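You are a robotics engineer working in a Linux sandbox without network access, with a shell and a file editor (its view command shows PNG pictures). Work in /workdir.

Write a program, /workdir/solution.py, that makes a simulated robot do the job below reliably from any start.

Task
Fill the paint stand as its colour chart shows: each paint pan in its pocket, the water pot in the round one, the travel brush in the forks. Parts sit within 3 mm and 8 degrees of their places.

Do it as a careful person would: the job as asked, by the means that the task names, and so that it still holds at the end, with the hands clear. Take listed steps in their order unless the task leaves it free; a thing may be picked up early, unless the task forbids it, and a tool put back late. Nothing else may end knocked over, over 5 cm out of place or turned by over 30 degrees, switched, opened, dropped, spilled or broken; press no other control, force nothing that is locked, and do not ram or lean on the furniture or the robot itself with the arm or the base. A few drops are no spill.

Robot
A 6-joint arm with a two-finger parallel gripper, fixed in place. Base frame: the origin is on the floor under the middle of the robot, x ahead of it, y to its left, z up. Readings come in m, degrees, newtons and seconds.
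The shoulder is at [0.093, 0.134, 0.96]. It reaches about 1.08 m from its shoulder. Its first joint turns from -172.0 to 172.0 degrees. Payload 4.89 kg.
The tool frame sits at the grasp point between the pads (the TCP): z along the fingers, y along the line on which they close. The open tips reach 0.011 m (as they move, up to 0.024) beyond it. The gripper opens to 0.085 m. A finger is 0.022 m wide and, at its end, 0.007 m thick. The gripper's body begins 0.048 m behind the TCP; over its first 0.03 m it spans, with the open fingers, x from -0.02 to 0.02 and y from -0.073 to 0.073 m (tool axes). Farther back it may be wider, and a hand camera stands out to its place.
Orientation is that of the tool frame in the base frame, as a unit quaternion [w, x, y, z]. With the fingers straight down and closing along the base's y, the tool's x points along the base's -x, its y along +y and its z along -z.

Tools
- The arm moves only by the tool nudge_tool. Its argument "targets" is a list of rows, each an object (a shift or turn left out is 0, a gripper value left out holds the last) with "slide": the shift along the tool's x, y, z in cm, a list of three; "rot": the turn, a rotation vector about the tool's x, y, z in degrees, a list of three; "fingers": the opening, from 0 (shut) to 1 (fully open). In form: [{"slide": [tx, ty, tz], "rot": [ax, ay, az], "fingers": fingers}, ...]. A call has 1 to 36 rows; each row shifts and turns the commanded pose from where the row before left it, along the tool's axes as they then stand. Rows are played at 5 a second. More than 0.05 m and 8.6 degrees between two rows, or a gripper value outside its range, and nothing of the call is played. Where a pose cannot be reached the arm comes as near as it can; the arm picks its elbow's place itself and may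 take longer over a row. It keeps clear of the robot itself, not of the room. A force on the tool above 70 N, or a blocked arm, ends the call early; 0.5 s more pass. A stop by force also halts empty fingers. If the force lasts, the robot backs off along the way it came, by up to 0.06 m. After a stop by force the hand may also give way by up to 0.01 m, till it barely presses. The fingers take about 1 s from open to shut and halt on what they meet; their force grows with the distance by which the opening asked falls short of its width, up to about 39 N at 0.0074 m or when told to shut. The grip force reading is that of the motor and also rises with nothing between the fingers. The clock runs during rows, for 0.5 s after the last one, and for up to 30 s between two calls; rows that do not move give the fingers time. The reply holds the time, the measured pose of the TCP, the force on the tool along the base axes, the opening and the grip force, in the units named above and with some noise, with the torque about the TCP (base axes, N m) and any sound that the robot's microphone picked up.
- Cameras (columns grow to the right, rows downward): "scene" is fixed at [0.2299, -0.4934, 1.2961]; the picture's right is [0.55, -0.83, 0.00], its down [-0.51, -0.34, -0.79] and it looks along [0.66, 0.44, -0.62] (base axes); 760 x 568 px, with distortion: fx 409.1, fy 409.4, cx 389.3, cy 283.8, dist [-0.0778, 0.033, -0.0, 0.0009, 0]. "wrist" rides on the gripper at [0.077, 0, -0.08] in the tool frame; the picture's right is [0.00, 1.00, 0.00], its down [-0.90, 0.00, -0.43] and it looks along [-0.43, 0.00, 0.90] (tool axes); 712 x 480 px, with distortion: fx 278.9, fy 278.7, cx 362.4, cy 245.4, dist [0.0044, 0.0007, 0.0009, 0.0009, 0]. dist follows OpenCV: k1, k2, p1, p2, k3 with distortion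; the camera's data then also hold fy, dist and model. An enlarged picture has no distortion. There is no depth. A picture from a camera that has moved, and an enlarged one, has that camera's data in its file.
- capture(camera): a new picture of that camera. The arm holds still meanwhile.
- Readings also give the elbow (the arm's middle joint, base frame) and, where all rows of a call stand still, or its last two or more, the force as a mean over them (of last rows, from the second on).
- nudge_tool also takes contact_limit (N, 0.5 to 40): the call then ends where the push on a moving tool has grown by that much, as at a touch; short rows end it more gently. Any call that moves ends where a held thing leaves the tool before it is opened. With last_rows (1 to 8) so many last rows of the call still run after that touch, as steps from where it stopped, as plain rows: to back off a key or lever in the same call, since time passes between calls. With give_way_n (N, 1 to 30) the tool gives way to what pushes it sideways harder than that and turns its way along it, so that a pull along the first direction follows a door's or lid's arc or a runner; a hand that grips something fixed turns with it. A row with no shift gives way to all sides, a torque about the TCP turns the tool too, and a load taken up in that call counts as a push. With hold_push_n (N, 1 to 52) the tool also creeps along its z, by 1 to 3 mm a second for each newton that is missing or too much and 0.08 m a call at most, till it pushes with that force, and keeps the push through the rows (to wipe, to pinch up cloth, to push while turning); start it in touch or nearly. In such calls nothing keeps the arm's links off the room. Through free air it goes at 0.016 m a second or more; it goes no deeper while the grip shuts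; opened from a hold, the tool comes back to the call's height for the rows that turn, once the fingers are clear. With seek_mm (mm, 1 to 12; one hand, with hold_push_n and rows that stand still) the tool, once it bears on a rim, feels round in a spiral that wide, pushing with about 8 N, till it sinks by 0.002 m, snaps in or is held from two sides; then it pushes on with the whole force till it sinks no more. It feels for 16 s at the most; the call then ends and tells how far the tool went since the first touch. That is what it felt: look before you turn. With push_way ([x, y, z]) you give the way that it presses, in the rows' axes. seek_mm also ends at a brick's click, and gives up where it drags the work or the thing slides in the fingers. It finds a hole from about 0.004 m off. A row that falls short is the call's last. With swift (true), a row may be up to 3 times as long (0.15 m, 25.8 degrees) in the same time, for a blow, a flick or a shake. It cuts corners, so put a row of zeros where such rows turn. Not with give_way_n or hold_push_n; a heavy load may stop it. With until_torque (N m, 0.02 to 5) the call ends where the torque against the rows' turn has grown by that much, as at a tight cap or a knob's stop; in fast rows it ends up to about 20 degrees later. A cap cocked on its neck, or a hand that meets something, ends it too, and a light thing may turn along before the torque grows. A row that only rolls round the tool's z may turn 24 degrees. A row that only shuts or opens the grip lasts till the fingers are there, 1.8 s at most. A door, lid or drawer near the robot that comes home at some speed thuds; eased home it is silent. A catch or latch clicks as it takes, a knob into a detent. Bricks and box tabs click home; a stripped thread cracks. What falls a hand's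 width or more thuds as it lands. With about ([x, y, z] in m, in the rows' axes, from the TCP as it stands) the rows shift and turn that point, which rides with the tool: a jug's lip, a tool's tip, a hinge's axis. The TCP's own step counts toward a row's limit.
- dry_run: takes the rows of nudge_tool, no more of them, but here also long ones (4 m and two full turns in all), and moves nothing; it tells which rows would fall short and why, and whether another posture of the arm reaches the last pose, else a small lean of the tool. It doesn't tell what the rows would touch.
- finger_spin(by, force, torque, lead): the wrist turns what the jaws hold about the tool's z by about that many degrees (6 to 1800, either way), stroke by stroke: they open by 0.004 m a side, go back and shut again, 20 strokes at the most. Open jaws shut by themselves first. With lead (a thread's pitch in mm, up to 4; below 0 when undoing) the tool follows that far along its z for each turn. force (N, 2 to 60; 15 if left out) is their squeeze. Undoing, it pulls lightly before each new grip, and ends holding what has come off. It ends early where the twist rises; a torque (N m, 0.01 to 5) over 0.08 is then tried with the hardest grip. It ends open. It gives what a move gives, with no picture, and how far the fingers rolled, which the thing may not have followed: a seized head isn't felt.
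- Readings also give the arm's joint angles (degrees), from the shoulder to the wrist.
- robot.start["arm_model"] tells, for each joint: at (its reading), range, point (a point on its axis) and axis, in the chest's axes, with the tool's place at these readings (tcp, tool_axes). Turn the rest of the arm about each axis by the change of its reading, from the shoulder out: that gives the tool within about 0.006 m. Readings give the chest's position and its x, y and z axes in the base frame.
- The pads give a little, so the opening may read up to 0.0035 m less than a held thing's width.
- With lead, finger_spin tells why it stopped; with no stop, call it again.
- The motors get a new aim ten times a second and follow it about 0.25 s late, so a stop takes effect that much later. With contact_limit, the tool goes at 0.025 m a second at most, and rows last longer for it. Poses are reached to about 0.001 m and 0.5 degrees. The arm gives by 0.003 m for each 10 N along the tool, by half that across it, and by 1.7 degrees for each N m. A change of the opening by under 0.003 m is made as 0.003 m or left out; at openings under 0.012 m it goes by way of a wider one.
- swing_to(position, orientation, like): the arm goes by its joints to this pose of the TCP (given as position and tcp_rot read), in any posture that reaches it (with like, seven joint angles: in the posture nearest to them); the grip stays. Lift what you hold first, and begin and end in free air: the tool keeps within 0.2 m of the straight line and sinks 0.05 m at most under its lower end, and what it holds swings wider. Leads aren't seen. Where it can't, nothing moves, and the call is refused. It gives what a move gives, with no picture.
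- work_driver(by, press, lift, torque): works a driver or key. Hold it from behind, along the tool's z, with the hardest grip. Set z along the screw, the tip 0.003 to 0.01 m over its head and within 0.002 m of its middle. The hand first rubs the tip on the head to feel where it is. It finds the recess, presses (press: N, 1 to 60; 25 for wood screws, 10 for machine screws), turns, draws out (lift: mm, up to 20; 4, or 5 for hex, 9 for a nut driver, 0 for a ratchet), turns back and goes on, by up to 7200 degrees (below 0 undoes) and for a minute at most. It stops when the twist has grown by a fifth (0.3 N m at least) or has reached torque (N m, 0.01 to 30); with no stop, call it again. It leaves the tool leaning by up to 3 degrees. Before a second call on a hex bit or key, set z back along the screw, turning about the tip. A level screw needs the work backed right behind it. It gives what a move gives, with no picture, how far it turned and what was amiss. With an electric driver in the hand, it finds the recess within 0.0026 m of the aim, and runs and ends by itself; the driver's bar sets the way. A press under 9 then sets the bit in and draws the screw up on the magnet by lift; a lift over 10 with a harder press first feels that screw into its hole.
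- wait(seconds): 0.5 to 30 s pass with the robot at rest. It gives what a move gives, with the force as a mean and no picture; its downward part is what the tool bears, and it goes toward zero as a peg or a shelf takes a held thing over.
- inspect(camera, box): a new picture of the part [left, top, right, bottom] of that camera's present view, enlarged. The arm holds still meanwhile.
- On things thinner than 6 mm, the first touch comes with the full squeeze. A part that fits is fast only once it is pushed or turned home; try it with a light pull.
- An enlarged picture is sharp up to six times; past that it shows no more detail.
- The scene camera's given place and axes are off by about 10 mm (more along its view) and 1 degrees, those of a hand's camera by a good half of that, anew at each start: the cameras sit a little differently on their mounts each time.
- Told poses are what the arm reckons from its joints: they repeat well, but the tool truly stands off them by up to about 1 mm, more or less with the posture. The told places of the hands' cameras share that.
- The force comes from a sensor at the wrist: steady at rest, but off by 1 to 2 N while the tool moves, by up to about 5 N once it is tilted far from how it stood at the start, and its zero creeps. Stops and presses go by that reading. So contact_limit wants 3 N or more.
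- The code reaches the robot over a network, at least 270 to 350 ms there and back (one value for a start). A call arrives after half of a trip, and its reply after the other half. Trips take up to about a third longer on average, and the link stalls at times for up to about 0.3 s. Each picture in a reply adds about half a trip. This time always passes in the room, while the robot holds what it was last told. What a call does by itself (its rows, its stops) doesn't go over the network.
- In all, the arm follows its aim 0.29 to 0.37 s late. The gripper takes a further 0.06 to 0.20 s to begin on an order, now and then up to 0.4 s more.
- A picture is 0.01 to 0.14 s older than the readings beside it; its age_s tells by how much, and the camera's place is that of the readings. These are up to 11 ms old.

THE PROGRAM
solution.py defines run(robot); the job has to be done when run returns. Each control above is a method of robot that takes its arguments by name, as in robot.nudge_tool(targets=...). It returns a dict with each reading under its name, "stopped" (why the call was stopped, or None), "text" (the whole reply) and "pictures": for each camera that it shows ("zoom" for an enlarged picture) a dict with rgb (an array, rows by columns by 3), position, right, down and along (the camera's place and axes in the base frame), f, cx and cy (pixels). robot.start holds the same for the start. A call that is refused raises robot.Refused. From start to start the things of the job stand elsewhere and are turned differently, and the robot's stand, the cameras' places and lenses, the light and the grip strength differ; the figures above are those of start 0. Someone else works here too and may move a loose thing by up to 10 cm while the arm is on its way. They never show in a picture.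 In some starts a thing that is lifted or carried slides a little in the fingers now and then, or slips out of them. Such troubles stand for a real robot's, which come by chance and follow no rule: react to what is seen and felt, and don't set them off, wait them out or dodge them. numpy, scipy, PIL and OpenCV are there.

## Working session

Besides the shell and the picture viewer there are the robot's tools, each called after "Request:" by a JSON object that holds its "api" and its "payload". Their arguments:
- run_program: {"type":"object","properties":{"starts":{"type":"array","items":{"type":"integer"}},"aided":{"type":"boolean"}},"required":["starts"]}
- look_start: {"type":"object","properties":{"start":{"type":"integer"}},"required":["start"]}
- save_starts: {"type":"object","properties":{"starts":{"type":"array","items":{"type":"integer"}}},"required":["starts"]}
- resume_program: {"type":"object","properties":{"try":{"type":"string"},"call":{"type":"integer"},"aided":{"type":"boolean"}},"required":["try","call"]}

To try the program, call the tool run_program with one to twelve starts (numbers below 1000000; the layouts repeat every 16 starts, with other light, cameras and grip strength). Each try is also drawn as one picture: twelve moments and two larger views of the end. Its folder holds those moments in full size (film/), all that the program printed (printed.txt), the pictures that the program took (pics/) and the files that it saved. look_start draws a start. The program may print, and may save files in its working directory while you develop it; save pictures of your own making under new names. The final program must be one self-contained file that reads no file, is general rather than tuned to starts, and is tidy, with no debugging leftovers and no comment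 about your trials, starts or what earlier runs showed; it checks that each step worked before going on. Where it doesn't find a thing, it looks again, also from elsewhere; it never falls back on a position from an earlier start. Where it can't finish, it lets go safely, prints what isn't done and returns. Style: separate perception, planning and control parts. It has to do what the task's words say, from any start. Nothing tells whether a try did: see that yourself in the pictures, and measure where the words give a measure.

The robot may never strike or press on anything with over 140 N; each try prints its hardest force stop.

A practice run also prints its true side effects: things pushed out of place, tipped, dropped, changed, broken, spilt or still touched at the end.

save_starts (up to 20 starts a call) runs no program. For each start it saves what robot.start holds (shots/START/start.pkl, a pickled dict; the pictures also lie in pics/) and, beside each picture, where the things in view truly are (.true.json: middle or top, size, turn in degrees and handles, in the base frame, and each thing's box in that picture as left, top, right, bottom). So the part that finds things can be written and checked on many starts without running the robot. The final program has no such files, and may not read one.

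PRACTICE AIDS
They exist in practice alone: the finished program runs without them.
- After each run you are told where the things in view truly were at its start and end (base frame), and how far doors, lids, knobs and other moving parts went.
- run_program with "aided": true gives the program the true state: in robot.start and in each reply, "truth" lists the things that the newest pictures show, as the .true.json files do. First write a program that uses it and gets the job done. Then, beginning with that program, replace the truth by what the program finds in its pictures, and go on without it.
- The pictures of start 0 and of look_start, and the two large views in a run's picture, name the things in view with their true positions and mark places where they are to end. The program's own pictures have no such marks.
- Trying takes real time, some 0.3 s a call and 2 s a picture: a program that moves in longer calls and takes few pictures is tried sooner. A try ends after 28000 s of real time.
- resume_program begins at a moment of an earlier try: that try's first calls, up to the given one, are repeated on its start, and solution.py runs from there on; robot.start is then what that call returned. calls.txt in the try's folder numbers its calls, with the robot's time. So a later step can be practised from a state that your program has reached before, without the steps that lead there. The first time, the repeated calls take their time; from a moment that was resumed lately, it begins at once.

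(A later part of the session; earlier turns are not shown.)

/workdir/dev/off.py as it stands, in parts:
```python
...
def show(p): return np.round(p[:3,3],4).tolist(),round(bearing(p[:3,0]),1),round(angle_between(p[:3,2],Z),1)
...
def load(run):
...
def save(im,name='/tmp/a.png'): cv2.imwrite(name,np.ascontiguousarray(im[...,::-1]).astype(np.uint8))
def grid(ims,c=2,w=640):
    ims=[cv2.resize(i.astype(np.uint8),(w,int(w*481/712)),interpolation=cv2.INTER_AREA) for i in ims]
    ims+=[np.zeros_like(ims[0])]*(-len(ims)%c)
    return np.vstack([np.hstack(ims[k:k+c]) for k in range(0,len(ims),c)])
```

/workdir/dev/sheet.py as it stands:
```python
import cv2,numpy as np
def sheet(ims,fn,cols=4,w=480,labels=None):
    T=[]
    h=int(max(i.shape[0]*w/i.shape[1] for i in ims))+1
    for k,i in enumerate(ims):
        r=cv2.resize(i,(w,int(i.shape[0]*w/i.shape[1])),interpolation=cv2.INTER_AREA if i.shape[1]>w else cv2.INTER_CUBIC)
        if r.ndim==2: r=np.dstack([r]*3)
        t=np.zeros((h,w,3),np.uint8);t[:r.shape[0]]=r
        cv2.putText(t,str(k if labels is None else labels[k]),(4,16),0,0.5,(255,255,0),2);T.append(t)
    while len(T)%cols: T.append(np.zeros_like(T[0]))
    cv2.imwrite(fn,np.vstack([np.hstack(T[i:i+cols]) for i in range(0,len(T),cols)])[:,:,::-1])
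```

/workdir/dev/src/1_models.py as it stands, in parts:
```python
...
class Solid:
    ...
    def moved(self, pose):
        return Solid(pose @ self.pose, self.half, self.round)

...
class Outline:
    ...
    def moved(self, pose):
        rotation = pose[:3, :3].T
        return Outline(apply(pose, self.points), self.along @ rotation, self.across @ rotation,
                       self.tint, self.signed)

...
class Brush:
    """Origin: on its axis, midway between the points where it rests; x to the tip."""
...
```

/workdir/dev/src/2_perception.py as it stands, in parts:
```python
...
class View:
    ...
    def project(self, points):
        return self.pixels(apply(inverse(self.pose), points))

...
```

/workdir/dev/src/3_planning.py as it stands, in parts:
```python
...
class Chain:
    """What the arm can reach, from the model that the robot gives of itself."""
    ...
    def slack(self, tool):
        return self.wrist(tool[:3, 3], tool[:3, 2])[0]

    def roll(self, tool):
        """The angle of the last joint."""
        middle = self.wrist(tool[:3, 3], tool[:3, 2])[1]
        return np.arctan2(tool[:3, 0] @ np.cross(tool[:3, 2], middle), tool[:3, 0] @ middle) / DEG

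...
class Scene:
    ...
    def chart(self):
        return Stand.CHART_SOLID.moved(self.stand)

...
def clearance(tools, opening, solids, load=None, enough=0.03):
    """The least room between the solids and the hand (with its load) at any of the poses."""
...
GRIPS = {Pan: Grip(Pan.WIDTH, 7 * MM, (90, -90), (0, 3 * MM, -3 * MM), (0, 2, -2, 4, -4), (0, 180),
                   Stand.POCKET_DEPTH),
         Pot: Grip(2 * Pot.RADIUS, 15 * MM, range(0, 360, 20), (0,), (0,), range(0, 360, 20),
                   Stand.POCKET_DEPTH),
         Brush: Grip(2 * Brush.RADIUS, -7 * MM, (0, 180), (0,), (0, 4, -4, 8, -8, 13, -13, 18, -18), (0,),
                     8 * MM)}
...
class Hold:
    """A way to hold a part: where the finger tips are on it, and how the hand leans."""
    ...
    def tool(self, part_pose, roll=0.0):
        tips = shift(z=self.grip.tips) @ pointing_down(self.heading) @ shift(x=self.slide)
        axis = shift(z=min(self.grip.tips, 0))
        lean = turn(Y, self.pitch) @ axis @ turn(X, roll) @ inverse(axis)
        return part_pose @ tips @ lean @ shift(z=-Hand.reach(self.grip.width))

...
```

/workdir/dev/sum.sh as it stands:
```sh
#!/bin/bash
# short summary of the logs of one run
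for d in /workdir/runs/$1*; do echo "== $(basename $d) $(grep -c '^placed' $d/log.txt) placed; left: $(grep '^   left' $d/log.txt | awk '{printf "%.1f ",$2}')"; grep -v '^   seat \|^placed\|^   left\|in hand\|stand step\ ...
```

View /tmp/a.png

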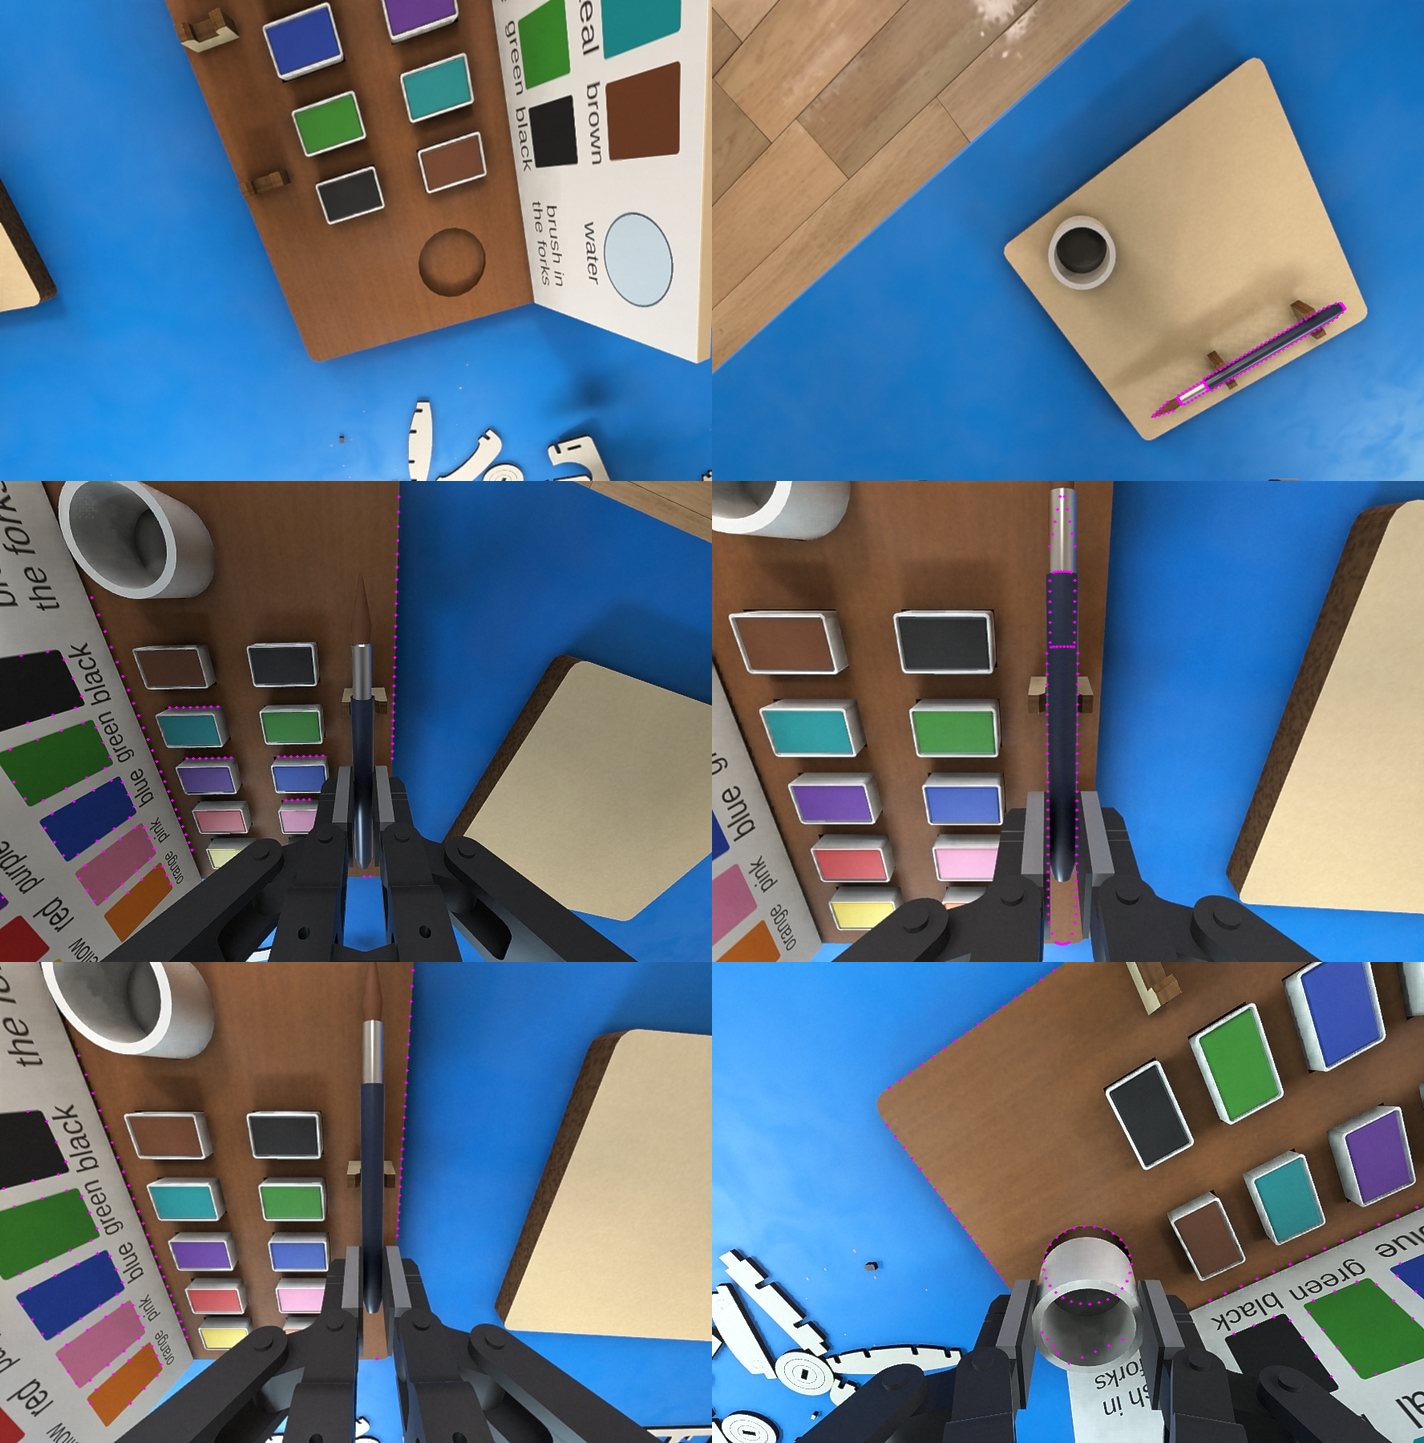

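```bash
cd /workdir/dev
cat > moves.py <<'E'
from off import *
for d in sorted(glob.glob(f'/workdir/runs/{sys.argv[1]}*')):
    L=pickle.load(open(d+'/log.pkl','rb'));last={}
    for i,e in enumerate(L):
        for t in e['truth'] or []:
            n=t['name'];c=np.array(t['centre'])
            if n in last and np.linalg.norm(c-last[n][0])>.012 and abs(c[2]-last[n][0][2])<.0015 and c[2]<.783+.04*('stand' in n):
                j=last[n][1];print(d[-11:],n,'moved',np.round(c-last[n][0],3),'t',L[j]['t'],e['t'],'calls',L[j]['call'],e['call'],'hand dist',[round(float(np.linalg.norm(x['tool'][:3,3]-last[n][0])),3) for x in L[j:i+1]][-4:])
            last[n]=(c,i)
E
python3 moves.py 009; python3 moves.py 010; cat > t4.py <<'E'
from off import *
ims=[]
for run,k,s in (('010_start2',5,2),('010_start7',3,7),('010_start8',11,8)):
    L,view,scene=load(run);ch=Chain(pickle.load(open(f'/workdir/shots/{s}/start.pkl','rb')))
    sc=scene(len(L)-2);p=sc.parts[k];g=GRIPS[p.shape]
    br=scene(10).parts[11].pose;rests=[r.moved(br) for r in Brush.REST_SOLIDS]
    print(run,show(p.pose))
    for hd in g.headings:
        t=Hold(g,hd,0,0).tool(p.pose)
        print('  ',hd,'slack %.0f roll %.0f'%(ch.slack(t)*1e3,ch.roll(t)),{n:round(clearance([t],g.width+.005,o)*1e3,1) for n,o in dict(chart=[sc.chart()],rests=rests,parts=[q.shape.SOLID.moved(q.pose) for q in sc.parts if q is not p and q.pose is not None]).items()})
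    v=[view(i) for i in range(7,10)];ims.append(max(v,key=lambda v:-np.linalg.norm(v.project(p.pose[:3,3])-v.size/2)).image)
save(grid(ims,3,500))
E
python3 t4.py
```

```text
/009_start5 red paint pan moved [0.058 0.029 0.   ] t 90.5 100.1 calls 34 37 hand dist [0.291, 0.063]
/009_start6 hub disc moved [-0.008  0.062  0.   ] t 51.9 116.6 calls 20 47 hand dist [0.351, 0.351, 0.355, 0.375]
/009_start6 hub disc moved [ 0.08  -0.388  0.   ] t 255.6 264.6 calls 114 117 hand dist [0.228, 0.475]
/009_start6 hub disc moved [-0.08   0.388  0.   ] t 264.6 364.0 calls 117 163 hand dist [0.471, 0.471, 0.475, 0.623]
/009_start6 black paint pan moved [ 0.082 -0.021  0.   ] t 407.6 419.4 calls 182 190 hand dist [0.062, 0.063]
/009_start6 hub disc moved [ 0.008 -0.062  0.   ] t 364.0 454.5 calls 163 206 hand dist [0.385, 0.279, 0.281, 0.232]
/009_start6 hub disc moved [-0.008  0.062  0.   ] t 486.6 508.9 calls 227 236 hand dist [0.234, 0.462, 0.184]
/009_start6 hub disc moved [ 0.008 -0.062  0.   ] t 508.9 508.9 calls 236 236 hand dist [0.178]
/010_start0 paint stand moved [0.004 0.067 0.   ] t 13.2 18.2 calls 5 7 hand dist [0.153, 0.16]
010_start11 hub disc moved [ 0.08  -0.387  0.   ] t 250.1 259.5 calls 106 109 hand dist [0.218, 0.475]
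010_start13 hub disc moved [-0.08   0.387  0.   ] t 47.2 99.6 calls 17 37 hand dist [0.42, 0.674, 0.684, 0.405]
010_start13 hub disc moved [ 0.08  -0.387  0.   ] t 144.7 247.3 calls 64 112 hand dist [0.269, 0.269, 0.274, 0.456]
010_start13 hub disc moved [-0.08   0.387  0.   ] t 247.3 262.9 calls 112 118 hand dist [0.321, 0.457]
010_start14 water pot moved [0.052 0.083 0.   ] t 284.8 292.3 calls 120 123 hand dist [0.302, 0.076]
/010_start2 hub disc moved [-0.08   0.387  0.   ] t 52.0 158.2 calls 19 61 hand dist [0.471, 0.472, 0.474, 0.631]
/010_start7 hub disc moved [-0.08   0.387  0.   ] t 224.5 244.2 calls 101 110 hand dist [0.367, 0.364, 0.452]
/010_start9 hub disc moved [ 0.08  -0.387  0.   ] t 158.8 283.9 calls 68 124 hand dist [0.322, 0.326, 0.355, 0.475]
010_start2 ([0.8455, -0.2986, 0.7663], np.float64(13.3), np.float64(0.0))
   90 slack 83 roll 47 {'chart': 30.0, 'rests': np.float64(18.3), 'parts': np.float64(-0.6)}
   -90 slack 83 roll -133 {'chart': 30.0, 'rests': np.float64(18.3), 'parts': np.float64(-0.6)}
010_start7 ([0.7557, -0.2397, 0.7697], np.float64(110.0), np.float64(0.0))
   90 slack 188 roll -49 {'chart': np.float64(-3.0), 'rests': 30.0, 'parts': 30.0}
   -90 slack 188 roll 131 {'chart': np.float64(-3.0), 'rests': 30.0, 'parts': 30.0}Traceback (most recent call last):
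  File "/workdir/dev/t4.py", line 7, in <module>
    print(run,show(p.pose))
              ~~~~^^^^^^^^
  File "/workdir/dev/off.py", line 18, in show
    def show(p): return np.round(p[:3,3],4).tolist(),round(bearing(p[:3,0]),1),round(angle_between(p[:3,2],Z),1)
                                 ~^^^^^^
TypeError: 'NoneType' object is not subscriptable
```

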